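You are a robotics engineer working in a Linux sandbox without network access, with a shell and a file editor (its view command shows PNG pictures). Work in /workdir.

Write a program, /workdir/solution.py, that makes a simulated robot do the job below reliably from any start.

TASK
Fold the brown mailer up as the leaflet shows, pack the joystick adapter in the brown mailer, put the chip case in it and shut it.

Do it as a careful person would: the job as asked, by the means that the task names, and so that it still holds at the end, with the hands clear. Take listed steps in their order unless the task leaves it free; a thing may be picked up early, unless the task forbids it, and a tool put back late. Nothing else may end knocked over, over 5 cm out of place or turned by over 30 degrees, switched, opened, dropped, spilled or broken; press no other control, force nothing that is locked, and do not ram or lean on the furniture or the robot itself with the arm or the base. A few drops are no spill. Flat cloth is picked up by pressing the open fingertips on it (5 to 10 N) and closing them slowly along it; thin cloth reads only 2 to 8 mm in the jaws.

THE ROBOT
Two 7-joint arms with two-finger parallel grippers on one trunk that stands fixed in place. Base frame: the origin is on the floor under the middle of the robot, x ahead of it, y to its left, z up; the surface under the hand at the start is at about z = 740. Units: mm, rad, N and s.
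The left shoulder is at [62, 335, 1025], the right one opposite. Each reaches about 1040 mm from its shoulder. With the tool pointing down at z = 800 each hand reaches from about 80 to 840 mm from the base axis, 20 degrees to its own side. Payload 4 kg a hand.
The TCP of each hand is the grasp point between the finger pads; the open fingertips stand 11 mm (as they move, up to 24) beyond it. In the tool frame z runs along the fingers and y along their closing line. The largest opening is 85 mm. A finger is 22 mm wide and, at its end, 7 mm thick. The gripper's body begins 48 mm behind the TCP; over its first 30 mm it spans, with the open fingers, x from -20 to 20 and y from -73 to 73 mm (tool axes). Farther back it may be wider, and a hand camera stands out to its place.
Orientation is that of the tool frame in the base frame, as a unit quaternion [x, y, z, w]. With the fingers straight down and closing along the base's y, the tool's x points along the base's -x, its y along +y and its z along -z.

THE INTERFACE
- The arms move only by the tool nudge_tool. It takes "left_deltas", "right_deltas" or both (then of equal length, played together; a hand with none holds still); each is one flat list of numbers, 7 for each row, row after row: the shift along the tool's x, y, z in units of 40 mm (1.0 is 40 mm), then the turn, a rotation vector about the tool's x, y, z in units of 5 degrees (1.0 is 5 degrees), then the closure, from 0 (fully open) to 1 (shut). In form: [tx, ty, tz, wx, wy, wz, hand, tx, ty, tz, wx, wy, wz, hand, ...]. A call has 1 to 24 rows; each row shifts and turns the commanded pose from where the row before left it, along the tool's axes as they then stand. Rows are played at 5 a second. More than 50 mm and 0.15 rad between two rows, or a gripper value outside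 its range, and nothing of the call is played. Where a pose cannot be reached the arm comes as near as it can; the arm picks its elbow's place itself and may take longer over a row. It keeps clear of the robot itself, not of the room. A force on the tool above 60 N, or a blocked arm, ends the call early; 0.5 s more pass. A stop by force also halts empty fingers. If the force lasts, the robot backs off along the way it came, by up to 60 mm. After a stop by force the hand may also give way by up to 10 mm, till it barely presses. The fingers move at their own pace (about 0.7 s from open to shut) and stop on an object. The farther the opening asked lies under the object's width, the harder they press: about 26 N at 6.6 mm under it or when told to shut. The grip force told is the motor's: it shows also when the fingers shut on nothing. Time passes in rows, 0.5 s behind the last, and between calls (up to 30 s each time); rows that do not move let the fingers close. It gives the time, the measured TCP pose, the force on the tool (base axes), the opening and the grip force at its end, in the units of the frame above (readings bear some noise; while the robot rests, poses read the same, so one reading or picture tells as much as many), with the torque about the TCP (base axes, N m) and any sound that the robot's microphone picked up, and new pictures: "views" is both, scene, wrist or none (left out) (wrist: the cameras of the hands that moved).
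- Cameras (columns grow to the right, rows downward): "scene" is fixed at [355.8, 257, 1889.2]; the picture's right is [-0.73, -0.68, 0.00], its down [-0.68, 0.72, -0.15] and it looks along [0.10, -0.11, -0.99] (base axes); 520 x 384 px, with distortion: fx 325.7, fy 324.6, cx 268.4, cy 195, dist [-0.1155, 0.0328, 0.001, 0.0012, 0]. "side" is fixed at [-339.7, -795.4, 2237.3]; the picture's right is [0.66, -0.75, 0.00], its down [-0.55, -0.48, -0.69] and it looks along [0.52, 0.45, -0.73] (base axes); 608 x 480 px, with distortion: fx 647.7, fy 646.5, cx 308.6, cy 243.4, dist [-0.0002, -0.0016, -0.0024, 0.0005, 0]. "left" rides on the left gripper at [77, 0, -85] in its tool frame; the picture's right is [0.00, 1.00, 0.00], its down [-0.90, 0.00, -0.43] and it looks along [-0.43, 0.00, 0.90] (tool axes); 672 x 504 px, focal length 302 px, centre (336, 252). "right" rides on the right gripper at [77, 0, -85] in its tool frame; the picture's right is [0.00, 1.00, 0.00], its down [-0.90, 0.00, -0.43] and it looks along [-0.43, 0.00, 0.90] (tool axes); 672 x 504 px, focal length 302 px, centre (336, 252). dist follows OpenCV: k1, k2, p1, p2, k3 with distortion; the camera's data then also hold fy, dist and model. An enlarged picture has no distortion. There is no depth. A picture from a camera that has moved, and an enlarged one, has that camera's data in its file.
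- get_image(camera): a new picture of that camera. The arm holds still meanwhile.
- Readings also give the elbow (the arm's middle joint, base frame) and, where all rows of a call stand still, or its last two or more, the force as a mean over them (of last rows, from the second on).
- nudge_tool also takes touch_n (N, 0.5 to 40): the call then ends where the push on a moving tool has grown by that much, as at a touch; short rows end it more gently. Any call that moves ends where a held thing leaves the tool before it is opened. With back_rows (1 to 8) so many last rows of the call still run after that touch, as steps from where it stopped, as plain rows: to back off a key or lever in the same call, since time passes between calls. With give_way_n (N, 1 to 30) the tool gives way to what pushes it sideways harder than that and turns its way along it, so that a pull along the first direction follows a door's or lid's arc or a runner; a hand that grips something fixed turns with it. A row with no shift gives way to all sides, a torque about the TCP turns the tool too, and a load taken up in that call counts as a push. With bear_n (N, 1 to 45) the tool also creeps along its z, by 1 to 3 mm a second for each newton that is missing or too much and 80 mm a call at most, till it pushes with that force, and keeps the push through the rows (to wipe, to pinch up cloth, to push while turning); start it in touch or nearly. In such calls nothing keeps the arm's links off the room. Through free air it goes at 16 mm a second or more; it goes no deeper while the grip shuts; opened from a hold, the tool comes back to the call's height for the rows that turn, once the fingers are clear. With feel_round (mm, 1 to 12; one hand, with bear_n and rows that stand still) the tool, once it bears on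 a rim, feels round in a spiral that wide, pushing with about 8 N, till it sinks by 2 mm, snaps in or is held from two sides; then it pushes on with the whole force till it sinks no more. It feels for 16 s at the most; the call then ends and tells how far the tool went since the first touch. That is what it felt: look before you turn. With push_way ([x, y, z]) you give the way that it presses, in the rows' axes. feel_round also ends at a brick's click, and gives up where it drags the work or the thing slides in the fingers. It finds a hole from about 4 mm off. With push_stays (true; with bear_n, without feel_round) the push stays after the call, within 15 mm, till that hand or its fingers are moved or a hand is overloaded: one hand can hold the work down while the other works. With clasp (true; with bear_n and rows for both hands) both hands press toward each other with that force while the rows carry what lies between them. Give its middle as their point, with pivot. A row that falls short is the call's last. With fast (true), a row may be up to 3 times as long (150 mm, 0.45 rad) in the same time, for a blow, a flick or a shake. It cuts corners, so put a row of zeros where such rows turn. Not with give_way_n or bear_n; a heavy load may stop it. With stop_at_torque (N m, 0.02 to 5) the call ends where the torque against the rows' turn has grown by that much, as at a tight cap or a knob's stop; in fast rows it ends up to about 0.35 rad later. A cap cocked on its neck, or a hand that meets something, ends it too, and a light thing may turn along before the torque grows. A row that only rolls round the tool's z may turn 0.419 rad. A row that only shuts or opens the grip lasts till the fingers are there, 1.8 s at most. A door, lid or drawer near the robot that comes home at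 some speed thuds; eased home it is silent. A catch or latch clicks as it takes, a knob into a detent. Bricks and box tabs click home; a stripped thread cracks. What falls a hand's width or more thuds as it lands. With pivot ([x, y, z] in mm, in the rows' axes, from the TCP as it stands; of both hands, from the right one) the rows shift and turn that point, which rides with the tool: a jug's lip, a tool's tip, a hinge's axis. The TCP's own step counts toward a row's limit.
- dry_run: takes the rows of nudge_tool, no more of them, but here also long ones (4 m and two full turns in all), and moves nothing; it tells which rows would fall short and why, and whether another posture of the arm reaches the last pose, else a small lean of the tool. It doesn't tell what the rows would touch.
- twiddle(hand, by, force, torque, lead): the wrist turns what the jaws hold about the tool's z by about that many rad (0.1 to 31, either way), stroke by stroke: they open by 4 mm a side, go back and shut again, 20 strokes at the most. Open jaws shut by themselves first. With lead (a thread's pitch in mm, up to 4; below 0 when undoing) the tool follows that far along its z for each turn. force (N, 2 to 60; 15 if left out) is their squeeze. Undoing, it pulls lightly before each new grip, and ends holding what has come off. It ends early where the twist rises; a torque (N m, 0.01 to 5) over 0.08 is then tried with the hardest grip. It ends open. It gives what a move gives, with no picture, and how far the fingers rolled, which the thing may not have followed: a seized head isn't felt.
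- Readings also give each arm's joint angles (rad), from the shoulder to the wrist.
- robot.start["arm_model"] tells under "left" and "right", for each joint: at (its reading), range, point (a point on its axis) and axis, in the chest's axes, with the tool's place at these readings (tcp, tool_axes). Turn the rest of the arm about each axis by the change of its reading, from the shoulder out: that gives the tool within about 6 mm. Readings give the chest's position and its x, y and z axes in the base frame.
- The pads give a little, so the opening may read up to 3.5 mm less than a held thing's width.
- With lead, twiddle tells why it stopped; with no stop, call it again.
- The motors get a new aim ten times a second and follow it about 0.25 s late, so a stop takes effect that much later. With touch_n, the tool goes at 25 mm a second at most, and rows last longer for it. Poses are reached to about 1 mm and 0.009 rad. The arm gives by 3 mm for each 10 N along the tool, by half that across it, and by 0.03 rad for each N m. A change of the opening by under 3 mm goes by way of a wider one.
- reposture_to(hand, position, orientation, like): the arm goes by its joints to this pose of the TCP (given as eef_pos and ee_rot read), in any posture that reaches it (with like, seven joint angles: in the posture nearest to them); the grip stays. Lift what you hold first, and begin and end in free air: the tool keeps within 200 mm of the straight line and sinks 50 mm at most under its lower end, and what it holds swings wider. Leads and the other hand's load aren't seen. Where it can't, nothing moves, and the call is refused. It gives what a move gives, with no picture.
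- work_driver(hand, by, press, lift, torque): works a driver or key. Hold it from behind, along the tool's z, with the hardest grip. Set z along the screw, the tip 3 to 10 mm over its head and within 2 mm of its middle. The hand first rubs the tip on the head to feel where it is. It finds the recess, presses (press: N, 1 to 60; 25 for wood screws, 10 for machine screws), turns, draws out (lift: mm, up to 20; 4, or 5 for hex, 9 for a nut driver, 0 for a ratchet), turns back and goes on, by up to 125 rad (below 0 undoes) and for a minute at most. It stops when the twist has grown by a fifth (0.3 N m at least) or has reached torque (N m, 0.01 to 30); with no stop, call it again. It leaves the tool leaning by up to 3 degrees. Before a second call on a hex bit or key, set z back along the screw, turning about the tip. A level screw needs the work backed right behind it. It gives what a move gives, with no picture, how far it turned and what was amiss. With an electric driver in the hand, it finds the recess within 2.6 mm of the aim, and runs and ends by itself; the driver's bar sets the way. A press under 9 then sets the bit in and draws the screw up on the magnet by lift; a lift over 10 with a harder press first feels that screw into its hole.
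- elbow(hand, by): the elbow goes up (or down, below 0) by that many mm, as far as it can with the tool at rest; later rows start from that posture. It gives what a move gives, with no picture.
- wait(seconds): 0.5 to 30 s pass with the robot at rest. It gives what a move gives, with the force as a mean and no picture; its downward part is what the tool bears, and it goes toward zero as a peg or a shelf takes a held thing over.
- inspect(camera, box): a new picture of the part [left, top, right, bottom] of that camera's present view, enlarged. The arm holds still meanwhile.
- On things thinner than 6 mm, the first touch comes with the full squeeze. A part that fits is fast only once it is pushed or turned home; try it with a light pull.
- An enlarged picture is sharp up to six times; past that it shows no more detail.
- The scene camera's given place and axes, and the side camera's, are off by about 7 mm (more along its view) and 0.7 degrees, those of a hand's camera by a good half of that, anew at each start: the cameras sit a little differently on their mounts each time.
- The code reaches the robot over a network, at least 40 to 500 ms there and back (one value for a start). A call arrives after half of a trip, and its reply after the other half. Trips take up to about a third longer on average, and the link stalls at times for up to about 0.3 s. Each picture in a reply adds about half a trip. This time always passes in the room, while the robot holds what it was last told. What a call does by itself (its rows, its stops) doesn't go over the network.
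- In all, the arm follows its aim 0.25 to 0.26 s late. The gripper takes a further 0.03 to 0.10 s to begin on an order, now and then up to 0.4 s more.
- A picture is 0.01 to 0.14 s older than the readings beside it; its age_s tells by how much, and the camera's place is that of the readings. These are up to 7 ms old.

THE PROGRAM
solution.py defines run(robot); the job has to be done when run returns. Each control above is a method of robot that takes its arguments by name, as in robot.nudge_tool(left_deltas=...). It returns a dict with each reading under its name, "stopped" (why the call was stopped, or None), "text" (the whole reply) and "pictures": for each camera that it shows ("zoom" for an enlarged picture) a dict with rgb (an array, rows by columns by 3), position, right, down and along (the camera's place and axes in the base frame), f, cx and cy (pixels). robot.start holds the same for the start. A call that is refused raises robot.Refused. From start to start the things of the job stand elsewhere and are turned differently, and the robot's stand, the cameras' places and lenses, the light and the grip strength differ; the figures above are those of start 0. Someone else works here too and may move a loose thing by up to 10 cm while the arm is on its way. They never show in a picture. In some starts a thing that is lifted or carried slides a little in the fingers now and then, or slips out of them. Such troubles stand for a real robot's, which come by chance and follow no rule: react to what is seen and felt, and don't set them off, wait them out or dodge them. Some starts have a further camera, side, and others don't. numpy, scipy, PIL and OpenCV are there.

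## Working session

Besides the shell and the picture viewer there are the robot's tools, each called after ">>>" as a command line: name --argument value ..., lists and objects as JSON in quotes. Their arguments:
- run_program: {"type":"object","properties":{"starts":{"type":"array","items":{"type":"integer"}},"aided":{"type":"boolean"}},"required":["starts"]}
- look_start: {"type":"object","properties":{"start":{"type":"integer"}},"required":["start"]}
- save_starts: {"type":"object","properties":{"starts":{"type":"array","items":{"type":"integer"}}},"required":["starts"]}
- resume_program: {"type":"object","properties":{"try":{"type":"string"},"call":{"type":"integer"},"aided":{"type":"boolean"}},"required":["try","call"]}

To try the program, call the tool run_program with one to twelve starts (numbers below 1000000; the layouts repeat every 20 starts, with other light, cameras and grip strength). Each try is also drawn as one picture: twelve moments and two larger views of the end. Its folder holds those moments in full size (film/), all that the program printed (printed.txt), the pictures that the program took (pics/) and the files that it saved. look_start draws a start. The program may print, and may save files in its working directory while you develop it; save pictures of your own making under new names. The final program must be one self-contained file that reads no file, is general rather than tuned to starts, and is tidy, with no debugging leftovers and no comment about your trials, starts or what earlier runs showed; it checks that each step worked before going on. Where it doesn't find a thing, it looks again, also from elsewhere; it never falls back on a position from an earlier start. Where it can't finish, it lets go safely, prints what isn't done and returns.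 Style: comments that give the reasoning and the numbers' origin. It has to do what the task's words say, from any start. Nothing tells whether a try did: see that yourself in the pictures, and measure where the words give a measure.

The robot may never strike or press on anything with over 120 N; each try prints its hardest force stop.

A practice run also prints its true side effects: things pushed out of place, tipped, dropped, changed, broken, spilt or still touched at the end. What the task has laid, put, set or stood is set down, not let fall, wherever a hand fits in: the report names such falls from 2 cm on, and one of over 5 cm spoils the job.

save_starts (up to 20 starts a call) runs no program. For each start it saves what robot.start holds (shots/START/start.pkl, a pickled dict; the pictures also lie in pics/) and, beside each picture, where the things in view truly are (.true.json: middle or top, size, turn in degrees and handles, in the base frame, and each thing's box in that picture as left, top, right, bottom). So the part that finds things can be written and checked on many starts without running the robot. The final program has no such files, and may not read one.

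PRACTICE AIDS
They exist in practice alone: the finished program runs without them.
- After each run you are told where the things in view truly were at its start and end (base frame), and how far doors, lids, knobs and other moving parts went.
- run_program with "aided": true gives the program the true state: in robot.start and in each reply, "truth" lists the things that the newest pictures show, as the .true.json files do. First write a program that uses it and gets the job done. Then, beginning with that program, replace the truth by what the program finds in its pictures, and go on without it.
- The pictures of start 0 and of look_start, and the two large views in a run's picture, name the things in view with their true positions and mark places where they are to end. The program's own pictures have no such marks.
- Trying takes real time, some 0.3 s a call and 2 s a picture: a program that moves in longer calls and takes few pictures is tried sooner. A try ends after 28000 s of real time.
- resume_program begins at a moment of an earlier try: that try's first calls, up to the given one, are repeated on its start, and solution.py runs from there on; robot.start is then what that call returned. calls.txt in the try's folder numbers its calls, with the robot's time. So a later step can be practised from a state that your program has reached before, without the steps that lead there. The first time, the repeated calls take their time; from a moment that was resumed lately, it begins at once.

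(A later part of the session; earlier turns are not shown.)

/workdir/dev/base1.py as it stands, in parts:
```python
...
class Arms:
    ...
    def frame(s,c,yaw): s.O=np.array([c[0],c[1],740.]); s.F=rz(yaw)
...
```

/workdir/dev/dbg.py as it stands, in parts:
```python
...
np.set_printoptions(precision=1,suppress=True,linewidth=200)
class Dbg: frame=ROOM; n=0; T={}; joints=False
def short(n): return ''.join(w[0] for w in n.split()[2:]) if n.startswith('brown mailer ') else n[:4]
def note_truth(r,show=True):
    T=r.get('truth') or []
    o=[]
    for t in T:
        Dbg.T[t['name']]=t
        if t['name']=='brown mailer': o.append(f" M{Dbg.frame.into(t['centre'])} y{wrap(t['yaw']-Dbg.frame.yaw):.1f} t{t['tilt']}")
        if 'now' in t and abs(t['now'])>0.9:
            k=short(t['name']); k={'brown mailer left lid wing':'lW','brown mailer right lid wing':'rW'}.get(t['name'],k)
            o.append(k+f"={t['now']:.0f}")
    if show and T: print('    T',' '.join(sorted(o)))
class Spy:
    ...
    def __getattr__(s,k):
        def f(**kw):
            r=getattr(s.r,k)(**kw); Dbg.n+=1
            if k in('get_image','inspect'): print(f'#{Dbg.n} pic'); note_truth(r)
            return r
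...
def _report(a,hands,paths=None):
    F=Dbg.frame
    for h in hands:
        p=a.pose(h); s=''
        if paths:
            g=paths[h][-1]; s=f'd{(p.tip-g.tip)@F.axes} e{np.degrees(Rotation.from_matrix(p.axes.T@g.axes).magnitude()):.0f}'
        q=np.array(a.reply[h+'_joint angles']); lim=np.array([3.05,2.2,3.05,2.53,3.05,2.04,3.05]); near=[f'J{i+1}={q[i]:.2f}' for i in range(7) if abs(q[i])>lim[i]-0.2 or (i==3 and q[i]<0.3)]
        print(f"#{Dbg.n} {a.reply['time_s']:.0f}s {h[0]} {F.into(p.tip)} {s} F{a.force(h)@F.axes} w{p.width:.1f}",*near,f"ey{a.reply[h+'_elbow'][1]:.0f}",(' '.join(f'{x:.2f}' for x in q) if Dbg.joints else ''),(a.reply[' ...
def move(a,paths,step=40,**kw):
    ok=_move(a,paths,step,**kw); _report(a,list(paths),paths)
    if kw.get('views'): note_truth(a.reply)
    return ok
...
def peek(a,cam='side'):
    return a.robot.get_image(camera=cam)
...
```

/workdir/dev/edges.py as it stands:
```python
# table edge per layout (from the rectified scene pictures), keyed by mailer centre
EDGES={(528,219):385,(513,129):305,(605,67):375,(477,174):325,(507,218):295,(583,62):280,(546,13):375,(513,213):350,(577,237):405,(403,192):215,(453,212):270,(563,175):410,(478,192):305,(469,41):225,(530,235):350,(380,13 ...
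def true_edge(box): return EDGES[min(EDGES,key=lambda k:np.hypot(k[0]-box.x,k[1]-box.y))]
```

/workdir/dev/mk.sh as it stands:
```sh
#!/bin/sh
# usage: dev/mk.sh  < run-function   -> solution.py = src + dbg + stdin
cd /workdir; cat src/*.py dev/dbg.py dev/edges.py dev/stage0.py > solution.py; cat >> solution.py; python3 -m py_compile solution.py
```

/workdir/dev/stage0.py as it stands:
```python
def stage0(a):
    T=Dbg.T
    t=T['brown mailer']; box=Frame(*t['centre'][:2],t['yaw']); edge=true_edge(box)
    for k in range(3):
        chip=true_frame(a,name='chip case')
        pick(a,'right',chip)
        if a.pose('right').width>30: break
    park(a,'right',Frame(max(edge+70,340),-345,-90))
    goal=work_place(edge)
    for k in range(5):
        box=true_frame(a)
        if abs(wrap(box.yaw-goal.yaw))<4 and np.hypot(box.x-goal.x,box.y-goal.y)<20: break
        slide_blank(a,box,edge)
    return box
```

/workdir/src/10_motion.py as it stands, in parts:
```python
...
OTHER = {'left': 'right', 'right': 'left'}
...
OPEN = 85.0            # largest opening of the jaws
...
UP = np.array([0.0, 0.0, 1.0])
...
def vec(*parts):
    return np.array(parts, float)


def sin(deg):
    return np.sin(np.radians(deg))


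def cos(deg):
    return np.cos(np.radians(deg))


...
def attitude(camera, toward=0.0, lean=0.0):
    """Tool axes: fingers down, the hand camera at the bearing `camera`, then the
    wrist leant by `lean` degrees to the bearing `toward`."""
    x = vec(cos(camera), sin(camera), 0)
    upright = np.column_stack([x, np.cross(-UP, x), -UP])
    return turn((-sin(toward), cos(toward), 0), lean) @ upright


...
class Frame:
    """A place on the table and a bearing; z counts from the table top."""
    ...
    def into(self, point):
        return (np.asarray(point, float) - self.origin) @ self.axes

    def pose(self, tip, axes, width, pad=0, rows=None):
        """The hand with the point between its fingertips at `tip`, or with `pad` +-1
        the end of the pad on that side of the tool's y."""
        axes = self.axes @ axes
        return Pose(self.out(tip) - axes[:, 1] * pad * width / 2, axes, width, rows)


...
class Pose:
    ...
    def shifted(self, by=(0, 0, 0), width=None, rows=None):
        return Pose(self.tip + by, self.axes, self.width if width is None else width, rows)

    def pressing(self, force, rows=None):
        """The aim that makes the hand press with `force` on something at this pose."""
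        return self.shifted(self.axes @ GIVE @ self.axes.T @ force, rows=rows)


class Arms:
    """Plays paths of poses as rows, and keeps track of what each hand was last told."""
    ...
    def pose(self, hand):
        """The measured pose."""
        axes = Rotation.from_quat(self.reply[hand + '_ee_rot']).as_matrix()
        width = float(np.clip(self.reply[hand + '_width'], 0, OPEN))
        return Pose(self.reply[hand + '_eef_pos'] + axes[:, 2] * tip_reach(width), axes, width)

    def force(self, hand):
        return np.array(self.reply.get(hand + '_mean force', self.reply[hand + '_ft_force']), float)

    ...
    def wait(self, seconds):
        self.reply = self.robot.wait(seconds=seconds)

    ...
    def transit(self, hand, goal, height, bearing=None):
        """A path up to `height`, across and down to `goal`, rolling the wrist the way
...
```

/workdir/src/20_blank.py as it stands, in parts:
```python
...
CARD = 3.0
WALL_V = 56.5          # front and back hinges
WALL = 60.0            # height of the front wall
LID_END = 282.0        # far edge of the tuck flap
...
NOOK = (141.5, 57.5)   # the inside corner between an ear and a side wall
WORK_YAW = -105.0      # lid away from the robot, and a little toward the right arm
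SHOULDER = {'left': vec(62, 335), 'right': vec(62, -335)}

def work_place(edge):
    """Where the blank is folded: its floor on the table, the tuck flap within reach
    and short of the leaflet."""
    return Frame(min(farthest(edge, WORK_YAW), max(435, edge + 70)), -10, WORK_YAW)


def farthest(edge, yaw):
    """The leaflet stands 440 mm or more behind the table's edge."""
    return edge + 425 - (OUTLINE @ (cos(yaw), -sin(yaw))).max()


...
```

```bash
cd /workdir; cat > src/30_walls.py <<'E'


def hold_floor(arms, hand, box, spot, axes, height, force=25):
    """Pins the blank with the shut fingertips. The aim lies under the card by what the
    arm gives at that force, so the hold lasts while the other hand works."""
    sag = abs(axes[2, 0]) * 11 + abs(axes[2, 1]) * 7.5     # the lowest corner of the leaning tips
    touch = box.pose((*spot, CARD + sag), axes, 0)
    above = touch.shifted(10 * UP)
    return arms.transit(hand, above, height) + [above, touch.shifted(rows=2), touch.pressing(-force * UP, rows=3)]


def panel_point(side, across, angle, radius, clear=0.0):
    """A point `clear` behind the outer face of the front (side -1) or back (+1) wall."""
    off = CARD / 2 + clear
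    return vec(across, side * (WALL_V + radius * cos(angle) + off * sin(angle)),
               CARD / 2 + radius * sin(angle) - off * cos(angle))


def lift_edge(arms, hand, box, side, across, length, camera, force, stages):
    """Gets a finger under a flat panel: the outer pad of the open jaws bears on the
    panel's edge and friction carries the edge up."""
    out = 90 * side
    pad = int(np.sign(attitude(camera)[1, 1] * side))

    def at(point, lean, rows=None):
        return box.pose(point, attitude(camera, out, lean), OPEN, pad, rows)

    def grip_point():
        return box.into(arms.aim[hand].tip + arms.aim[hand].axes[:, 1] * pad * OPEN / 2)

    edge = vec(across, side * (WALL_V + length + 4), 0)
    arms.move({hand: [at(edge + 8 * UP, 4), at(edge, 4, 3), at(edge, 4, 1)]})
    angle, lean = 0, 4
    way = list(attitude(camera, out, lean).T @ vec(0, -side, 0))
    arms.move({hand: [at(edge, 4, 10)]}, bear_n=force, push_way=way)
    for angle1, lean1, rows in stages:
        first = grip_point()
        way = list(attitude(camera, out, lean).T @ vec(0, -side, 0))
        arc = []
        for s in np.arange(1, rows + 1) / rows:
            a = angle + (angle1 - angle) * s
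            arc.append(at(first + length * vec(0, side * (cos(a) - cos(angle)), sin(a) - sin(angle)), lean + (lean1 - lean) * s, 1))
        arms.move({hand: arc + arc[-1:] * 2}, bear_n=force, push_way=way, views='wrist')
        angle, lean = angle1, lean1
    return pad
E
cat >> dev/dbg.py <<'E'
def variant(a,opts):
    t=Dbg.T['brown mailer']['centre']; L=list(EDGES); k=min(range(20),key=lambda i:np.hypot(L[i][0]-t[0],L[i][1]-t[1]))
    v=opts.get(k,list(opts.values())[0]); print('variant',v); return v
def quiet(q): Dbg.quiet=q
E
python3 - <<'E'
s=open('/workdir/dev/dbg.py').read()
s=s.replace("joints=False","joints=False; quiet=False")
s=s.replace("    F=Dbg.frame\n","    F=Dbg.frame\n    if Dbg.quiet and not a.reply['stopped']: return\n")
s=s.replace("if show and T:","if show and T and not Dbg.quiet:")
s=s.replace("if k in('get_image','inspect'): print(f'#{Dbg.n} pic'); note_truth(r)","if k in('get_image','inspect'): Dbg.quiet or print(f'#{Dbg.n} pic',end=''); note_truth(r)")
open('/workdir/dev/dbg.py','w').write(s)
E
sh dev/mk.sh <<'E'
def run(robot):
    a=Arms(Spy(robot)); H=variant(a,{1:3,12:5,14:8})
    quiet(True); box=stage0(a); quiet(False); peek(a,'scene')
    hover = box.pose((0, LID_END + 4, 30), attitude(180, 90, 4), OPEN, int(np.sign(attitude(180)[1, 1])))
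    a.move({'left': hold_floor(a, 'left', box, (0, -35), attitude(0, -90, 33), 60), 'right': a.transit('right', hover, 60)})
    lift_edge(a,'right',box,1,0,LID_END-WALL_V,180,H,[(6,4,10),(20,8,14),(35,10,14),(50,10,14)])
    peek(a)
E
```

```text
(no output)
```

>>> run_program --starts '[1,12,14]' --aided true

```text
start 1: the program ran to its end; ended at 48 s after 19 calls; force stops 0; side effects: mailer is still touched; picture: runs/027_start1/film.png
truly, at the start (base frame, mm): brown mailer middle [513.0, 129.0, 741.0], turned -81.0 degrees; joystick adapter middle [580.0, 409.0, 748.0], turned -60.0 degrees; brown mailer inside top [517.0, 130.0, 743.0], turned -81.0 degrees; chip case middle [486.0, -200.0, 748.0], turned 114.0 degrees; brown mailer left inner wall middle [483.0, 318.0, 741.0], turned to 0.0 degrees (shut 90.0, open 0.0); brown mailer left wall top middle [488.0, 285.0, 741.0], turned to 0.0 degrees (shut 90.0, open 0.0); brown mailer left outer wall middle [493.0, 252.0, 741.0], turned to -0.0 degrees (shut 90.0, open 0.0); brown mailer left back ear middle [579.0, 257.0, 741.0], turned to 0.0 degrees (shut 90.0, open 0.0); brown mailer left front ear middle [410.0, 229.0, 741.0], turned to -0.0 degrees (shut 90.0, open 0.0); brown mailer left lid wing middle [667.0, 260.0, 741.0], turned to 0.0 degrees (shut 90.0, open 0.0); brown mailer right front ear middle [447.0, 2.0, 741.0], turned to -0.0 degrees (shut 90.0, open 0.0); brown mailer back wall middle [599.0, 143.0, 741.0], turned to -0.0 degrees (shut 90.0, open 0.0); brown mailer front wall middle [428.0, 116.0, 741.0], turned to 0.0 degrees (shut 90.0, open 0.0); brown mailer right wall top middle [538.0, -26.0, 741.0], turned to 0.0 degrees (shut 90.0, open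 0.0); brown mailer right outer wall middle [533.0, 7.0, 741.0], turned to -0.0 degrees (shut 90.0, open 0.0); brown mailer right inner wall middle [544.0, -59.0, 741.0], turned to 0.0 degrees (shut 90.0, open 0.0)
truly, at the end (base frame, mm): brown mailer middle [438.0, -9.0, 741.0], turned -105.0 degrees; joystick adapter middle [580.0, 409.0, 748.0], turned -60.0 degrees; brown mailer inside top [442.0, -10.0, 743.0], turned -105.0 degrees; chip case middle [375.0, -345.0, 748.0], turned 90.0 degrees; brown mailer front wall middle [355.0, 13.0, 742.0], turned to 0.2 degrees (shut 90.0, open 0.0); brown mailer left front ear middle [385.0, 124.0, 742.0], turned to 0.2 degrees (shut 90.0, open 0.0); brown mailer right front ear middle [326.0, -98.0, 742.0], turned to 0.0 degrees (shut 90.0, open 0.0); brown mailer left outer wall middle [470.0, 111.0, 742.0], turned to 0.0 degrees (shut 90.0, open 0.0); brown mailer right outer wall middle [407.0, -129.0, 742.0], turned to 0.0 degrees (shut 90.0, open 0.0); brown mailer back wall middle [523.0, -32.0, 742.0], turned to 0.2 degrees (shut 90.0, open 0.0); brown mailer left wall top middle [479.0, 143.0, 742.0], turned to 0.0 degrees (shut 90.0, open 0.0); brown mailer right wall top middle [398.0, -162.0, 742.0], turned to 0.1 degrees (shut 90.0, open 0.0); brown mailer left back ear middle [551.0, 80.0, 742.0], turned to 0.0 degrees (shut 90.0, open 0.0); brown mailer right back ear middle [492.0, -142.0, 742.0], turned to 0.1 degrees (shut 90.0, open 0.0); brown mailer left inner wall middle [487.0, 176.0, 742.0], turned to 0.0 degrees (shut 90.0, open 0.0); brown mailer right inner wall middle [389.0, -194.0, 742.0], turned to 0.0 degrees (shut 90.0, open 0.0)
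truly, parts that move: brown mailer left inner wall turns from 90 (shut) to 0 (open) degrees: 0 at the start, 0 to 0 on the way, 0 at the end; brown mailer left wall top turns from 90 (shut) to 0 (open) degrees: 0 at the start, 0 to 0 on the way, 0 at the end; brown mailer left outer wall turns from 90 (shut) to 0 (open) degrees: -0 at the start, -0 to -0 on the way, 0 at the end; brown mailer left back ear turns from 90 (shut) to 0 (open) degrees: 0 at the start, 0 to 0 on the way, 0 at the end; brown mailer left front ear turns from 90 (shut) to 0 (open) degrees: -0 at the start, -0 to 0.2 on the way, 0.2 at the end; brown mailer left lid wing turns from 90 (shut) to 0 (open) degrees: 0 at the start, 0 to 0.1 on the way, 0.1 at the end; brown mailer right front ear turns from 90 (shut) to 0 (open) degrees: -0 at the start, -0 to -0 on the way, 0 at the end; brown mailer back wall turns from 90 (shut) to 0 (open) degrees: -0 at the start, -0 to 3.3 on the way, 0.2 at the end
variant 3
#11 pic    T  M[0. 0. 2.] y0.0 t0
#12 30s l [ -1.2 -33.3   4.2] d[-1.2 -0.   3.5] e0 F[-1.6 -1.3  7.8] w0.0 ey6   
#12 30s r [  1.1 242.9  33.1] d[ 1.1 -0.7  0.2] e0 F[-0.7  0.1  0. ] w85.0 ey-173   
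#13 31s r [ -0.9 243.1   3.4] d[-0.9 -0.5  0.5] e0 F[ 0.1 -0.5 -0.1] w85.0 ey-167   
#14 34s r [ -0.8 239.2   4.8] d[-0.8 -4.4  1.9] e0 F[-0.5  2.3 -0.1] w85.0 ey-166   
#15 37s r [ -0.8 237.8  27.4] d[ 0.1  0.2 -1.2] e0 F[-0.4  2.9  0. ] w85.0 ey-170   
    T  M[0. 0. 1.] y0.0 t0 bw=3 l=3
#16 40s r [ -0.8 215.6  84.2] d[-0.  -9.7  0.4] e0 F[-0.1 -0.2  0.1] w85.0 ey-176   
    T  M[0. 0. 1.] y0.0 t0 tf=1
#17 44s r [ -1.7 168.3 138.7] d[ -0.9 -20.5   0.9] e0 F[ 0.  -0.1  0.2] w85.0 ey-181   
    T  M[0. 0. 1.] y0.0 t0 tf=1
#18 48s r [ -1.  108.5 181.6] d[  0.6 -20.   -0.4] e0 F[-0.2  0.1 -0.1] w85.0 ey-180   
    T  M[0. 0. 1.] y0.0 t0
#19 pic    T  M[0. 0. 1.] y0.0 t0

start 12: the program ran to its end; ended at 55 s after 22 calls; force stops 0; side effects: mailer is still touched; picture: runs/027_start12/film.png
truly, at the start (base frame, mm): brown mailer middle [478.0, 192.0, 741.0], turned -82.0 degrees; joystick adapter middle [472.0, 473.0, 748.0], turned 98.0 degrees; brown mailer inside top [482.0, 193.0, 743.0], turned -82.0 degrees; chip case middle [622.0, -39.0, 748.0], turned -52.0 degrees; teal club t-shirt middle [618.0, -507.0, 766.0]; brown mailer left inner wall middle [453.0, 382.0, 741.0], turned to 0.0 degrees (shut 90.0, open 0.0); brown mailer left wall top middle [457.0, 349.0, 741.0], turned to 0.0 degrees (shut 90.0, open 0.0); brown mailer left outer wall middle [462.0, 315.0, 741.0], turned to -0.0 degrees (shut 90.0, open 0.0); brown mailer left front ear middle [378.0, 295.0, 741.0], turned to -0.0 degrees (shut 90.0, open 0.0); brown mailer left back ear middle [548.0, 318.0, 741.0], turned to 0.0 degrees (shut 90.0, open 0.0); brown mailer left lid wing middle [636.0, 319.0, 741.0], turned to 0.0 degrees (shut 90.0, open 0.0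); folded club t-shirt middle [527.0, -863.0, 771.0], turned -89.0 degrees; folded club t-shirt middle [536.0, -858.0, 750.0], turned -91.0 degrees; brown mailer front wall middle [393.0, 181.0, 741.0], turned to 0.0 degrees (shut 90.0, open 0.0)
truly, at the end (base frame, mm): brown mailer middle [437.0, -11.0, 741.0], turned -105.0 degrees; joystick adapter middle [472.0, 473.0, 748.0], turned 98.0 degrees; brown mailer inside top [441.0, -12.0, 743.0], turned -105.0 degrees; chip case middle [376.0, -347.0, 748.0], turned -90.0 degrees; brown mailer front wall middle [353.0, 11.0, 742.0], turned to 1.3 degrees (shut 90.0, open 0.0); brown mailer right front ear middle [325.0, -101.0, 742.0], turned to 0.1 degrees (shut 90.0, open 0.0); brown mailer left front ear middle [383.0, 122.0, 742.0], turned to 0.1 degrees (shut 90.0, open 0.0); brown mailer right outer wall middle [405.0, -131.0, 742.0], turned to 0.0 degrees (shut 90.0, open 0.0); brown mailer left outer wall middle [469.0, 109.0, 741.0], turned to 0.0 degrees (shut 90.0, open 0.0); brown mailer back wall middle [521.0, -34.0, 742.0], turned to 0.2 degrees (shut 90.0, open 0.0); brown mailer right wall top middle [397.0, -164.0, 742.0], turned to 0.0 degrees (shut 90.0, open 0.0); brown mailer left wall top middle [477.0, 141.0, 742.0], turned to 0.1 degrees (shut 90.0, open 0.0); brown mailer right back ear middle [491.0, -144.0, 742.0], turned to 0.2 degrees (shut 90.0, open 0.0); brown mailer left back ear middle [549.0, 78.0, 742.0], turned to 0.3 degrees (shut 90.0, open 0.0); brown mailer lid middle [604.0, -55.0, 742.0], turned to -0.3 degrees (shut 90.0, open 0.0); brown mailer right inner wall middle [388.0, -196.0, 742.0], turned to 0.0 degrees (shut 90.0, open 0.0)
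truly, parts that move: brown mailer left inner wall turns from 90 (shut) to 0 (open) degrees: 0 at the start, 0 to 0 on the way, 0 at the end; brown mailer left wall top turns from 90 (shut) to 0 (open) degrees: 0 at the start, 0 to 0.1 on the way, 0.1 at the end; brown mailer left outer wall turns from 90 (shut) to 0 (open) degrees: -0 at the start, -0 to -0 on the way, 0 at the end; brown mailer left front ear turns from 90 (shut) to 0 (open) degrees: -0 at the start, -0 to 0.1 on the way, 0.1 at the end; brown mailer left back ear turns from 90 (shut) to 0 (open) degrees: 0 at the start, 0 to 0.3 on the way, 0.3 at the end; brown mailer left lid wing turns from 90 (shut) to 0 (open) degrees: 0 at the start, 0 to 0 on the way, 0 at the end; brown mailer front wall turns from 90 (shut) to 0 (open) degrees: 0 at the start, 0 to 1.3 on the way, 1.3 at the end; brown mailer right inner wall turns from 90 (shut) to 0 (open) degrees: 0 at the start, 0 to 0 on the way, 0 at the end
variant 5
#14 pic    T  M[0. 0. 1.] y0.0 t0
#15 36s l [  0.8 -34.4   4.3] d[ 0.8 -1.1  3.6] e0 F[-1.1 -3.   8.1] w0.2 ey8   
#15 36s r [ -1.5 244.7  33. ] d[-1.5  1.1  0.1] e0 F[ 0.2 -0.5  0.3] w85.0 ey-194   
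#16 38s r [ -0.2 243.6   2.9] d[-0.2 -0.  -0. ] e0 F[ 0.5 -0.9  2.8] w85.0 ey-190   
#17 40s r [  0.2 239.4   2.6] d[ 0.2 -4.2 -0.3] e0 F[-0.2  4.   1. ] w85.0 ey-193   
#18 43s r [  0.8 237.2  25.7] d[ 0.6 -0.3 -0.5] e0 F[0.1 4.8 0.1] w85.0 ey-195   
    T  M[0. 0. 1.] y0.0 t0 bw=3 l=4
#19 47s r [  0.1 224.5  82.2] d[-0.7  0.   0.2] e0 F[0.9 2.8 0.4] w85.0 ey-202   
    T  M[0. 0. 2.] y0.0 t0 bw=11 l=11 tf=4
#20 51s r [  0.1 189.9 136. ] d[ 0.1 -7.1  0.4] e0 F[ 0.1  0.  -0. ] w85.0 ey-200   
    T  M[0. 0. 1.] y0.0 t0 fw=1
#21 55s r [ -0.2 116.5 180. ] d[ -0.3 -33.7   0.6] e0 F[-0.4  0.1 -0.1] w85.0 ey-205   
    T  M[0. 0. 1.] y0.0 t0 fw=1
#22 pic    T  M[0. 0. 1.] y0.0 t0 fw=1

start 14: the program ran to its end; ended at 57 s after 22 calls; force stops 0; side effects: mailer is still touched; picture: runs/027_start14/film.png
truly, at the start (base frame, mm): brown mailer middle [530.0, 235.0, 741.0], turned -110.0 degrees; joystick adapter middle [420.0, 450.0, 748.0], turned -75.0 degrees; brown mailer inside top [533.0, 234.0, 743.0], turned -110.0 degrees; chip case middle [552.0, -58.0, 748.0], turned -155.0 degrees; brown mailer right inner wall middle [466.0, 55.0, 741.0], turned to 0.0 degrees (shut 90.0, open 0.0); brown mailer right wall top middle [477.0, 86.0, 741.0], turned to 0.0 degrees (shut 90.0, open 0.0); brown mailer left front ear middle [487.0, 372.0, 741.0], turned to -0.0 degrees (shut 90.0, open 0.0); brown mailer right front ear middle [410.0, 155.0, 741.0], turned to -0.0 degrees (shut 90.0, open 0.0); brown mailer right outer wall middle [488.0, 118.0, 741.0], turned to -0.0 degrees (shut 90.0, open 0.0); brown mailer left inner wall middle [594.0, 415.0, 741.0], turned to 0.0 degrees (shut 90.0, open 0.0); brown mailer left wall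 top middle [582.0, 384.0, 741.0], turned to 0.0 degrees (shut 90.0, open 0.0); brown mailer left outer wall middle [571.0, 352.0, 741.0], turned to -0.0 degrees (shut 90.0, open 0.0); brown mailer right back ear middle [572.0, 98.0, 741.0], turned to 0.0 degrees (shut 90.0, open 0.0); brown mailer front wall middle [448.0, 264.0, 741.0], turned to 0.0 degrees (shut 90.0, open 0.0); brown mailer left back ear middle [649.0, 314.0, 741.0], turned to 0.0 degrees (shut 90.0, open 0.0); brown mailer right lid wing middle [658.0, 78.0, 741.0], turned to 0.0 degrees (shut 90.0, open 0.0)
truly, at the end (base frame, mm): brown mailer middle [434.0, -10.0, 741.0], turned -106.0 degrees; joystick adapter middle [420.0, 450.0, 748.0], turned -75.0 degrees; brown mailer inside top [438.0, -11.0, 743.0], turned -106.0 degrees; chip case middle [420.0, -345.0, 748.0], turned 90.0 degrees; brown mailer front wall middle [351.0, 13.0, 742.0], turned to 0.5 degrees (shut 90.0, open 0.0); brown mailer right front ear middle [321.0, -98.0, 742.0], turned to 0.1 degrees (shut 90.0, open 0.0); brown mailer left front ear middle [383.0, 124.0, 742.0], turned to 0.1 degrees (shut 90.0, open 0.0); brown mailer right outer wall middle [401.0, -129.0, 742.0], turned to 0.1 degrees (shut 90.0, open 0.0); brown mailer back wall middle [518.0, -33.0, 741.0], turned to -0.0 degrees (shut 90.0, open 0.0); brown mailer left outer wall middle [468.0, 110.0, 742.0], turned to 0.1 degrees (shut 90.0, open 0.0); brown mailer right wall top middle [392.0, -162.0, 742.0], turned to 0.0 degrees (shut 90.0, open 0.0); brown mailer left wall top middle [477.0, 142.0, 742.0], turned to 0.0 degrees (shut 90.0, open 0.0); brown mailer right back ear middle [486.0, -144.0, 742.0], turned to 0.7 degrees (shut 90.0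, open 0.0); brown mailer left back ear middle [548.0, 78.0, 742.0], turned to 0.1 degrees (shut 90.0, open 0.0); brown mailer right inner wall middle [383.0, -194.0, 742.0], turned to 0.0 degrees (shut 90.0, open 0.0); brown mailer left inner wall middle [486.0, 174.0, 742.0], turned to 0.0 degrees (shut 90.0, open 0.0)
truly, parts that move: brown mailer right inner wall turns from 90 (shut) to 0 (open) degrees: 0 at the start, 0 to 0 on the way, 0 at the end; brown mailer right wall top turns from 90 (shut) to 0 (open) degrees: 0 at the start, 0 to 0 on the way, 0 at the end; brown mailer left front ear turns from 90 (shut) to 0 (open) degrees: -0 at the start, -0 to 0.1 on the way, 0.1 at the end; brown mailer right front ear turns from 90 (shut) to 0 (open) degrees: -0 at the start, -0 to 0.1 on the way, 0.1 at the end; brown mailer right outer wall turns from 90 (shut) to 0 (open) degrees: -0 at the start, -0 to 0.1 on the way, 0.1 at the end; brown mailer left inner wall turns from 90 (shut) to 0 (open) degrees: 0 at the start, 0 to 0 on the way, 0 at the end; brown mailer left wall top turns from 90 (shut) to 0 (open) degrees: 0 at the start, 0 to 0 on the way, 0 at the end; brown mailer left outer wall turns from 90 (shut) to 0 (open) degrees: -0 at the start, -0 to 0.2 on the way, 0.1 at the end
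variant 8
#14 pic    T  M[0. 0. 2.] y0.0 t0
#15 37s l [  0.6 -33.3   4.1] d[0.6 0.  3.4] e0 F[-1.8 -3.2  8.7] w0.0 ey15   
#15 37s r [ -0.5 244.8  32.4] d[-0.5  1.2 -0.5] e0 F[-1.7  1.5 -0.4] w85.0 ey-216   
#16 38s r [ -0.3 244.    3.5] d[-0.3  0.4  0.6] e0 F[-0.4 -0.5 -0.7] w85.0 ey-212   
#17 41s r [  1.2 238.2   4.5] d[ 1.2 -5.4  1.6] e1 F[ 0.1  5.8 -0.2] w85.0 ey-213   
#18 44s r [  1.6 235.4  28.6] d[ 0.1 -0.8  0.2] e0 F[-0.3  7.7  0.7] w85.0 ey-211   
    T  M[ 0.6 -1.9  1. ] y0.0 t0 bw=3 l=4 tf=2
#19 48s r [  0.7 220.5  85.2] d[-1.  -1.6  0.2] e0 F[0.5 5.6 1.3] w85.0 ey-221   
    T  M[ 0.6 -1.9  1. ] y0.0 t0 bw=10 l=12 tf=5
#20 52s r [ -0.  176.6 138.4] d[ -0.5 -16.1   0. ] e0 F[-0.  -0.4 -0.2] w85.0 ey-222   
    T  M[ 0.6 -1.9  1. ] y0.0 t0 l=4
#21 56s r [ -0.2  83.1 181.6] d[ -0.2 -53.7  -0.2] e0 F[ 0.1 -0.3 -0.3] w85.0 ey-228   
    T  M[ 0.6 -1.9  1. ] y0.0 t0
#22 pic    T  M[ 0.6 -1.9  1. ] y0.0 t0
```

```bash
cd /workdir
python3 - <<'E'
s=open('src/20_blank.py').read()
s=s.replace("WORK_YAW = -105.0      # lid away from the robot, and a little toward the right arm","WORK_YAW = -180.0      # lid to the right: there both hands can lean as far as the long walls need")
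old=s[s.index("def work_place"):s.index("def farthest")]
s=s.replace(old,'''def work_place(edge):
    """Where the long walls are folded: the nooks on the table, the rest short of the leaflet."""
    return Frame(np.clip(450, edge + 170, edge + 200), -10, WORK_YAW)


''')
open('src/20_blank.py','w').write(s)
E
sed -i 's/Frame(max(edge+70,340),-345,-90)/Frame(max(edge+55,340),-365,-90)/' dev/stage0.py
cat > src/30_walls.py <<'E'


def hold_floor(arms, hand, box, spot, axes, height, force=25):
    """A path that pins the blank with the shut fingertips. The aim lies under the card by
    what the arm gives at that force, so the hold lasts while the other hand works."""
    sag = abs(axes[2, 0]) * 11 + abs(axes[2, 1]) * 2.2     # the lowest corner of the leaning tips
    touch = box.pose((*spot, CARD + sag), axes, 0)
    above = touch.shifted(10 * UP)
    return arms.transit(hand, above, height) + [above, touch.shifted(rows=2), touch.pressing(-force * UP, rows=3)]


def panel_point(side, across, angle, radius, clear=0.0):
    """A point `clear` behind the outer face of the front (side -1) or back (+1) wall."""
    off = CARD / 2 + clear
    return vec(across, side * (WALL_V + radius * cos(angle) + off * sin(angle)),
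               CARD / 2 + radius * sin(angle) - off * cos(angle))


def lift_edge(arms, hand, box, side, across, length, camera, force, rise):
    """Gets a finger under a flat panel: the outer pad of the open jaws bears on the
    panel's edge, friction carries the edge up, and the pad leans back till the edge
    slides onto it."""
    out = 90 * side
    pad = int(np.sign(attitude(camera)[1, 1] * side))

    def at(point, lean, rows=None):
        return box.pose(point, attitude(camera, out, lean), OPEN, pad, rows)

    edge = vec(across, side * (WALL_V + length + 4), -1)
    arms.move({hand: [at(edge + 9 * UP, 4), at(edge, 4, 3), at(edge, 4, 1)]})
    way = list(attitude(camera, out, 4).T @ vec(0, -side, 0))
    arms.move({hand: [at(edge, 4, 10)]}, bear_n=force, push_way=way)
    first = box.into(arms.aim[hand].tip + arms.aim[hand].axes[:, 1] * pad * OPEN / 2)
    shares = np.r_[0.03, 0.07, np.linspace(0.12, 1, 12), 1, 1, 1]
    arc = [at(first + vec(0, side * length * (cos(rise * s) - 1), length * sin(rise * s)),
              4 + 46 * max(0, s - 0.1) / 0.9, 1) for s in shares]
    arms.move({hand: arc}, bear_n=force, push_way=way, views='wrist')
    return pad


def crease_wall(arms, hand, box, side, across, camera, start, lean):
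    """Presses a half risen wall over to 152 degrees and holds it there: a crease keeps
    six tenths of its fold after some 12 s, so the wall then stands upright."""
    def at(angle, rows=1):
        tilt = np.interp(angle, (85, 140), (lean, 28))
        clear = 11 * abs(cos(angle + tilt - 90))       # the tips' upper corner touches
        return box.pose(panel_point(side, across, angle, 45, clear), attitude(camera, 90 * side, tilt), 0, rows=rows)

    first = at(start)
    outside = first.shifted(box.axes @ vec(0, side * 30, 0))
    arms.move({hand: [outside, first.shifted(rows=3)] + [at(a) for a in np.arange(start + 10, 136, 10)]
               + [at(140), at(145), at(149), at(152), at(152, 3)]})
    for _ in range(3):
        lag = (arms.pose(hand).tip - at(152).tip)[2]
        if lag < 0.7 or arms.force(hand)[2] > 40:
            break
        aim = arms.aim[hand].shifted(at(152).tip - arms.pose(hand).tip, rows=2)
        arms.move({hand: [aim, aim]})
    arms.wait(12)
    peek(arms)
    back = [at(a) for a in (145, 135, 120, 105, 90, 80)]
    arms.move({hand: back + [back[-1].shifted(box.axes @ vec(0, side * 25, 10))]})


def fold_back_wall(arms, box):
    holder, hand, camera = 'left', 'right', 180
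    length = LID_END - WALL_V
    hover = box.pose((0, LID_END + 4, 30), attitude(camera, 90, 4), OPEN, int(np.sign(attitude(camera)[1, 1])))
    arms.move({holder: hold_floor(arms, holder, box, (0, -35), attitude(180, -90, 33), 60),
               hand: arms.transit(hand, hover, 60)})
    pad = lift_edge(arms, hand, box, 1, 0, length, camera, 5, 16)
    path = [box.pose(panel_point(1, 0, a, length - 30), attitude(camera, 90, np.interp(a, (50, 115), (50, 0))),
                     np.interp(a, (55, 75), (OPEN, 35)), pad, 3 if a == 25 else None)
            for a in range(25, 116, 10)]
    arms.move({hand: path + [path[-1]]}, views='wrist')
    peek(arms)
    # Back with the panel till it rests, then off it and round to the wall itself.
    off = box.pose(panel_point(1, 0, 45, length + 25), attitude(camera, 90, 55), 35, pad)
    arms.move({hand: path[-2:1:-1] + [off]})
    peek(arms)
E
sh dev/mk.sh <<'E'
def run(robot):
    a=Arms(Spy(robot))
    box=stage0(a)
    fold_back_wall(a,box)
E
```

```text
(no output)
```

>>> run_program --starts '[16,11]' --aided true

```text
start 16: the program ran to its end; ended at 53 s after 20 calls; force stops 0; side effects: mailer is still touched; picture: runs/028_start16/film.png
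truly, at the start (base frame, mm): brown mailer middle [478.0, 65.0, 741.0], turned -79.0 degrees; joystick adapter middle [417.0, 369.0, 748.0], turned 88.0 degrees; brown mailer inside top [482.0, 66.0, 743.0], turned -79.0 degrees; chip case middle [435.0, -211.0, 748.0], turned 39.0 degrees; brown mailer right wall top middle [508.0, -90.0, 741.0], turned to 0.0 degrees (shut 90.0, open 0.0); brown mailer right inner wall middle [514.0, -123.0, 741.0], turned to 0.0 degrees (shut 90.0, open 0.0); brown mailer right outer wall middle [501.0, -57.0, 741.0], turned to -0.0 degrees (shut 90.0, open 0.0); brown mailer right back ear middle [584.0, -32.0, 741.0], turned to 0.0 degrees (shut 90.0, open 0.0); brown mailer left inner wall middle [442.0, 253.0, 741.0], turned to 0.0 degrees (shut 90.0, open 0.0); brown mailer right front ear middle [415.0, -64.0, 741.0], turned to -0.0 degrees (shut 90.0, open 0.0); brown mailer left back ear middle [540.0, 194.0, 741.0], turned to 0.0 degrees (shut 90.0, open 0.0); brown mailer left wall top middle [448.0, 220.0, 741.0], turned to 0.0 degrees (shut 90.0, open 0.0); brown mailer left lid wing middle [628.0, 200.0, 741.0], turned to 0.0 degrees (shut 90.0, open 0.0); brown mailer left outer wall middle [455.0, 187.0, 741.0], turned to -0.0 degrees (shut 90.0, open 0.0); brown mailer right lid wing middle [668.0, -5.0, 741.0], turned to 0.0 degrees (shut 90.0, open 0.0); brown mailer back wall middle [564.0, 81.0, 741.0], turned to -0.0 degrees (shut 90.0, open 0.0)
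truly, at the end (base frame, mm): brown mailer middle [488.0, -11.0, 741.0], turned -180.0 degrees; joystick adapter middle [417.0, 369.0, 748.0], turned 88.0 degrees; brown mailer inside top [488.0, -15.0, 743.0], turned -180.0 degrees; chip case middle [370.0, -365.0, 748.0], turned 90.0 degrees; brown mailer front wall middle [487.0, 76.0, 742.0], turned to 0.1 degrees (shut 90.0, open 0.0); brown mailer left front ear middle [602.0, 76.0, 742.0], turned to 0.2 degrees (shut 90.0, open 0.0); brown mailer right front ear middle [373.0, 75.0, 742.0], turned to 0.0 degrees (shut 90.0, open 0.0); brown mailer left outer wall middle [612.0, -10.0, 742.0], turned to 0.0 degrees (shut 90.0, open 0.0); brown mailer right outer wall middle [364.0, -11.0, 742.0], turned to 0.0 degrees (shut 90.0, open 0.0); brown mailer back wall middle [488.0, -98.0, 742.0], turned to 0.1 degrees (shut 90.0, open 0.0); brown mailer left wall top middle [646.0, -10.0, 742.0], turned to 0.1 degrees (shut 90.0, open 0.0); brown mailer right wall top middle [330.0, -11.0, 742.0], turned to 0.1 degrees (shut 90.0, open 0.0); brown mailer left back ear middle [603.0, -96.0, 742.0], turned to 0.0 degrees (shut 90.0, open 0.0); brown mailer right back ear middle [373.0, -97.0, 742.0], turned to 0.0 degrees (shut 90.0, open 0.0); brown mailer left inner wall middle [679.0, -10.0, 742.0], turned to 0.1 degrees (shut 90.0, open 0.0); brown mailer right inner wall middle [297.0, -11.0, 742.0], turned to -0.0 degrees (shut 90.0, open 0.0)
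truly, parts that move: brown mailer right wall top turns from 90 (shut) to 0 (open) degrees: 0 at the start, 0 to 0.1 on the way, 0.1 at the end; brown mailer right inner wall turns from 90 (shut) to 0 (open) degrees: 0 at the start, 0 to 0 on the way, -0 at the end; brown mailer right outer wall turns from 90 (shut) to 0 (open) degrees: -0 at the start, -0 to -0 on the way, 0 at the end; brown mailer right back ear turns from 90 (shut) to 0 (open) degrees: 0 at the start, 0 to 0.2 on the way, 0 at the end; brown mailer left inner wall turns from 90 (shut) to 0 (open) degrees: 0 at the start, 0 to 0.1 on the way, 0.1 at the end; brown mailer right front ear turns from 90 (shut) to 0 (open) degrees: -0 at the start, -0 to -0 on the way, 0 at the end; brown mailer left back ear turns from 90 (shut) to 0 (open) degrees: 0 at the start, 0 to 0 on the way, 0 at the end; brown mailer left wall top turns from 90 (shut) to 0 (open) degrees: 0 at the start, 0 to 0.1 on the way, 0.1 at the end
#1 pic    T  M[478.  65.   1.] y-79.0 t0
#3 8s r [ 435.3 -210.9   61.3] d[0.3 0.1 1.3] e0 F[0.1 0.3 0.6] w70.4 ey-212   
#4 11s r [ 435.4 -211.3   61.6] d[ 0.4 -0.3  1.6] e0 F[-0.3  0.9 -0.3] w38.1 ey-214   
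#5 14s r [ 370.  -365.3    4.2] d[-0.  -0.3  1.7] e0 F[-0.4  0.6 -0.5] w38.1 ey-348   
#6 16s r [ 370.3 -364.9   81.4] d[0.3 0.1 1.4] e0 F[ 0.2 -0.5  0.4] w60.8 ey-337   
#7 pic    T  M[478.  65.   1.] y-79.0 t0
#8 22s l [-108.9  -78.    63.4] d[-0.8 -0.5  0.4] e0 F[ 0.2  0.1 -0.6] w84.8 ey234   
#8 22s r [107.7  77.2  62.7] d[-0.4 -0.3 -0.2] e0 F[-0.2  0.5 -0.3] w85.0 ey-176   
#11 32s l [-103.9  -73.3   63.5] d[0.2 0.2 0.6] e0 F[-0.2 -0.5 -0.4] w85.0 ey232   
#11 32s r [103.7  73.7  63.5] d[-0.4  0.2  0.5] e0 F[0.7 0.3 0.2] w84.9 ey-92   
    T  M[-2.  0.  1.] y0.0 t0
#12 pic    T  M[-2.  0.  1.] y0.0 t0
#13 38s l [ -1.2 -34.8   3.9] d[-1.2 -1.5  6.1] e0 F[ 1.2 -4.2 10.7] w0.0 ey349   
#13 38s r [ -0.2 244.2  34.2] d[-0.2  0.6  1.2] e0 F[ 0.1 -0.   0.2] w84.9 ey-259   
#14 39s r [  0.1 244.    3.3] d[0.1 0.4 1.3] e0 F[-0.4 -0.3  0.5] w84.9 ey-258   
#15 42s r [ -0.2 239.5   2.7] d[-0.2 -4.1  0.7] e1 F[0.1 3.8 0.1] w84.9 ey-253   
#16 46s r [ -0.4 243.3  96.5] d[-0.2 -2.   1.7] e0 F[-0.   0.1  0.1] w84.9 ey-496   
    T  M[0. 0. 1.] y0.0 t0
#17 49s r [  0.4 -42.6 180.4] d[ 0.4 -0.3  1. ] e0 F[ 0.3 -0.5 -0.8] w35.3 ey-142   
    T  M[0. 0. 1.] y0.0 t0
#18 pic    T  M[0. 0. 1.] y0.0 t0
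#19 52s r [ -0.3 224.  191.9] d[-0.3 -0.7 -0. ] e0 F[ 0.8  1.  -0.3] w35.4 ey-476   
#20 pic    T  M[0. 1. 1.] y0.0 t0

start 11: the program ran to its end; ended at 60 s after 22 calls; force stops 0; side effects: mailer is still touched; picture: runs/028_start11/film.png
truly, at the start (base frame, mm): brown mailer middle [563.0, 175.0, 741.0], turned -88.0 degrees; joystick adapter middle [785.0, 424.0, 748.0], turned 94.0 degrees; brown mailer inside top [567.0, 175.0, 743.0], turned -88.0 degrees; chip case middle [609.0, -160.0, 748.0], turned -170.0 degrees; brown mailer left inner wall middle [557.0, 366.0, 741.0], turned to 0.0 degrees (shut 90.0, open 0.0); brown mailer left wall top middle [558.0, 333.0, 741.0], turned to 0.0 degrees (shut 90.0, open 0.0); brown mailer left front ear middle [474.0, 287.0, 741.0], turned to -0.0 degrees (shut 90.0, open 0.0); brown mailer left outer wall middle [559.0, 299.0, 741.0], turned to -0.0 degrees (shut 90.0, open 0.0); teal club t-shirt middle [718.0, -557.0, 766.0]; brown mailer left back ear middle [645.0, 292.0, 741.0], turned to 0.0 degrees (shut 90.0, open 0.0); brown mailer front wall middle [476.0, 173.0, 741.0], turned to 0.0 degrees (shut 90.0, open 0.0); brown mailer left lid wing middle [733.0, 284.0, 741.0], turned to 0.0 degrees (shut 90.0, open 0.0); brown mailer back wall middle [650.0, 178.0, 741.0], turned to -0.0 degrees (shut 90.0, open 0.0)
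truly, at the end (base frame, mm): brown mailer middle [583.0, -4.0, 741.0], turned -180.0 degrees; joystick adapter middle [785.0, 424.0, 748.0], turned 94.0 degrees; brown mailer inside top [583.0, -8.0, 743.0], turned -180.0 degrees; chip case middle [464.0, -367.0, 748.0], turned 90.0 degrees; brown mailer front wall middle [583.0, 83.0, 742.0], turned to 0.4 degrees (shut 90.0, open 0.0); brown mailer left front ear middle [698.0, 82.0, 742.0], turned to 0.1 degrees (shut 90.0, open 0.0); brown mailer right front ear middle [468.0, 82.0, 742.0], turned to 0.2 degrees (shut 90.0, open 0.0); brown mailer back wall middle [583.0, -91.0, 742.0], turned to 0.3 degrees (shut 90.0, open 0.0); brown mailer left outer wall middle [707.0, -4.0, 742.0], turned to 0.2 degrees (shut 90.0, open 0.0); brown mailer right outer wall middle [459.0, -4.0, 742.0], turned to 0.3 degrees (shut 90.0, open 0.0); brown mailer left wall top middle [741.0, -3.0, 742.0], turned to 0.0 degrees (shut 90.0, open 0.0); brown mailer right wall top middle [425.0, -4.0, 742.0], turned to 0.1 degrees (shut 90.0, open 0.0); brown mailer left back ear middle [698.0, -89.0, 742.0], turned to 0.0 degrees (shut 90.0, open 0.0); brown mailer right back ear middle [468.0, -89.0, 742.0], turned to 0.3 degrees (shut 90.0, open 0.0); brown mailer left inner wall middle [774.0, -3.0, 742.0], turned to 0.0 degrees (shut 90.0, open 0.0); brown mailer right inner wall middle [392.0, -4.0, 742.0], turned to 0.0 degrees (shut 90.0, open 0.0)
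truly, parts that move: brown mailer left inner wall turns from 90 (shut) to 0 (open) degrees: 0 at the start, 0 to 0 on the way, 0 at the end; brown mailer left wall top turns from 90 (shut) to 0 (open) degrees: 0 at the start, 0 to 0 on the way, 0 at the end; brown mailer left front ear turns from 90 (shut) to 0 (open) degrees: -0 at the start, -0 to 0.1 on the way, 0.1 at the end; brown mailer left outer wall turns from 90 (shut) to 0 (open) degrees: -0 at the start, -0 to 0.2 on the way, 0.2 at the end; brown mailer left back ear turns from 90 (shut) to 0 (open) degrees: 0 at the start, 0 to 0 on the way, 0 at the end; brown mailer front wall turns from 90 (shut) to 0 (open) degrees: 0 at the start, 0 to 0.4 on the way, 0.4 at the end; brown mailer left lid wing turns from 90 (shut) to 0 (open) degrees: 0 at the start, 0 to 0 on the way, 0 at the end; brown mailer back wall turns from 90 (shut) to 0 (open) degrees: -0 at the start, -0 to 8.4 on the way, 0.3 at the end
#1 pic    T  M[563. 175.   1.] y-88.0 t0
#3 9s r [ 607.4 -160.4   62.5] d[-1.6 -0.4  2.5] e0 F[ 0.4 -0.4  0.6] w70.4 ey-325   
#4 12s r [ 609.9 -161.2   62.5] d[ 0.9 -1.2  2.5] e0 F[ 0.3  0.6 -0.6] w38.0 ey-326   
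#5 16s r [ 464.1 -366.9    5.7] d[-0.9 -1.9  3.2] e0 F[ 0.4 -0.3 -0.6] w38.0 ey-372   
#6 18s r [ 463.6 -364.5   82.7] d[-1.4  0.5  2.7] e0 F[-0.8  0.5  0.8] w59.9 ey-364   
#7 pic    T  M[563. 175.   1.] y-88.0 t0
#9 25s l [-108.1  -78.5   61.7] d[-0.  -1.  -1.2] e0 F[-0.4 -1.  -0.9] w85.0 ey345   
#9 25s r [106.3  75.3  64.4] d[-1.8 -2.2  1.5] e0 F[ 0.1 -0.   0. ] w85.0 ey-132   
#13 39s l [-104.7  -75.7   63.3] d[-0.6 -2.2  0.4] e0 F[ 0.8 -0.1  0. ] w85.0 ey193   
#13 39s r [106.8  73.4  64.8] d[ 2.7 -0.1  1.9] e0 F[0.4 0.6 0.3] w85.0 ey-65   
    T  M[-1. -1.  2.] y0.0 t0
#14 pic    T  M[-1. -1.  2.] y0.0 t0
#15 44s l [ -0.8 -34.8   4.2] d[-0.8 -1.5  6.4] e0 F[ 2.1 -3.2  9.2] w0.1 ey295   
#15 44s r [  0.9 246.4  33.3] d[0.9 2.7 0.4] e0 F[0.  0.4 1. ] w85.0 ey-241   
#16 46s r [ -0.1 245.1   3. ] d[-0.1  1.4  1.1] e0 F[ 0.1 -0.9  0.5] w85.0 ey-239   
#17 48s r [ -0.3 240.2   3. ] d[-0.3 -3.4  1.1] e1 F[-0.   4.2  0.2] w85.0 ey-236   
#18 52s r [  0.4 245.1  95.2] d[ 0.5 -0.8  0.2] e1 F[-0.5  3.3  0.3] w85.0 ey-459   
    T  M[-1.  1.  1.] y0.0 t0 bw=8 l=9 tf=3
#19 56s r [  0.9 -42.  179.3] d[ 0.9  0.3 -0. ] e0 F[ 0.1  0.4 -0.5] w34.8 ey-128   
    T  M[-1. -5.  1.] y0.0 t0
#20 pic    T  M[-1. -5.  1.] y0.0 t0
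#21 60s r [  0.1 223.4 192.7] d[ 0.1 -1.3  0.8] e0 F[ 0.3 -0.8  0. ] w34.8 ey-453   
#22 pic    T  M[-1. -5.  1.] y0.0 t0
```

```bash
cd /workdir; python3 - <<'E'
s=open('src/30_walls.py').read()
a=s.index("def lift_edge"); b=s.index("def crease_wall")
s=s[:a]+'''def kink_flap(arms, hand, box, side, across, hinge, length, camera, force=12, rise=32, rows=10, width=40, lean=7):
    """Gives a flat flap a lasting kink, so that a finger fits under its edge: the outer pad
    bears on the edge, and friction carries the edge up till the crease yields."""
    axes = attitude(camera, 90 * side, lean)
    pad = np.sign(axes[1, 1] * side)

    def at(point, rows=None):
        return box.pose(point, axes, width, pad, rows)

    edge = vec(across, side * (hinge + length + 4), -1.5)
    arms.move({hand: [at(edge + 9 * UP), at(edge, 3), at(edge, 1)]})
    way = list(axes.T @ vec(0, -side, 0))
    arms.move({hand: [at(edge, 12)]}, bear_n=force, push_way=way)
    first = box.into(arms.aim[hand].tip + arms.aim[hand].axes[:, 1] * pad * width / 2)
    arc = [at(first + length * vec(0, side * (cos(a) - 1), sin(a)), 1) for a in rise * np.arange(1, rows + 1) / rows]
    arms.move({hand: arc + arc[-1:] * 2}, bear_n=force, push_way=way, views='wrist')
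    arms.move({hand: [at(edge + vec(0, side * 12, 30))]}, views='wrist')


'''+s[b:s.index("def fold_back_wall")]
open('src/30_walls.py','w').write(s)
s=open('dev/dbg.py').read()
s=s.replace("_report(a,list(paths),paths)","_report(a,list(paths),paths)\n    if Dbg.both and not Dbg.quiet and len(paths)==1: h=OTHER[list(paths)[0]]; print('      holder',Dbg.frame.into(a.pose(h).tip),a.force(h)@Dbg.frame.axes)")
s=s.replace("quiet=False","quiet=False; both=False",1)
open('dev/dbg.py','w').write(s)
E
sh dev/mk.sh <<'E'
def run(robot):
    a=Arms(Spy(robot)); V=variant(a,{16:dict(force=12),1:dict(force=16,rows=6),14:dict(force=12,width=70,lean=4)})
    quiet(True); box=stage0(a); quiet(False); Dbg.both=True
    hover = box.pose((0, LID_END -20, 30), attitude(180, 90, 7), 40)
    a.move({'left': hold_floor(a, 'left', box, (0, 165), attitude(-90, -90, 30), 60), 'right': a.transit('right', hover, 60)})
    kink_flap(a,'right',box,1,0,227,55,180,**V)
    a.move({'left':[a.aim['left'].shifted(40*UP)]})
    hover = box.pose((0, -116.5+20, 30), attitude(180, -90, 7), 40)
    a.move({'right': hold_floor(a, 'right', box, (0, 10), attitude(90, 90, 30), 60), 'left': a.transit('left', hover, 60)})
    kink_flap(a,'left',box,-1,-30,WALL_V,WALL,180,**V)
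E
```

```text
(no output)
```

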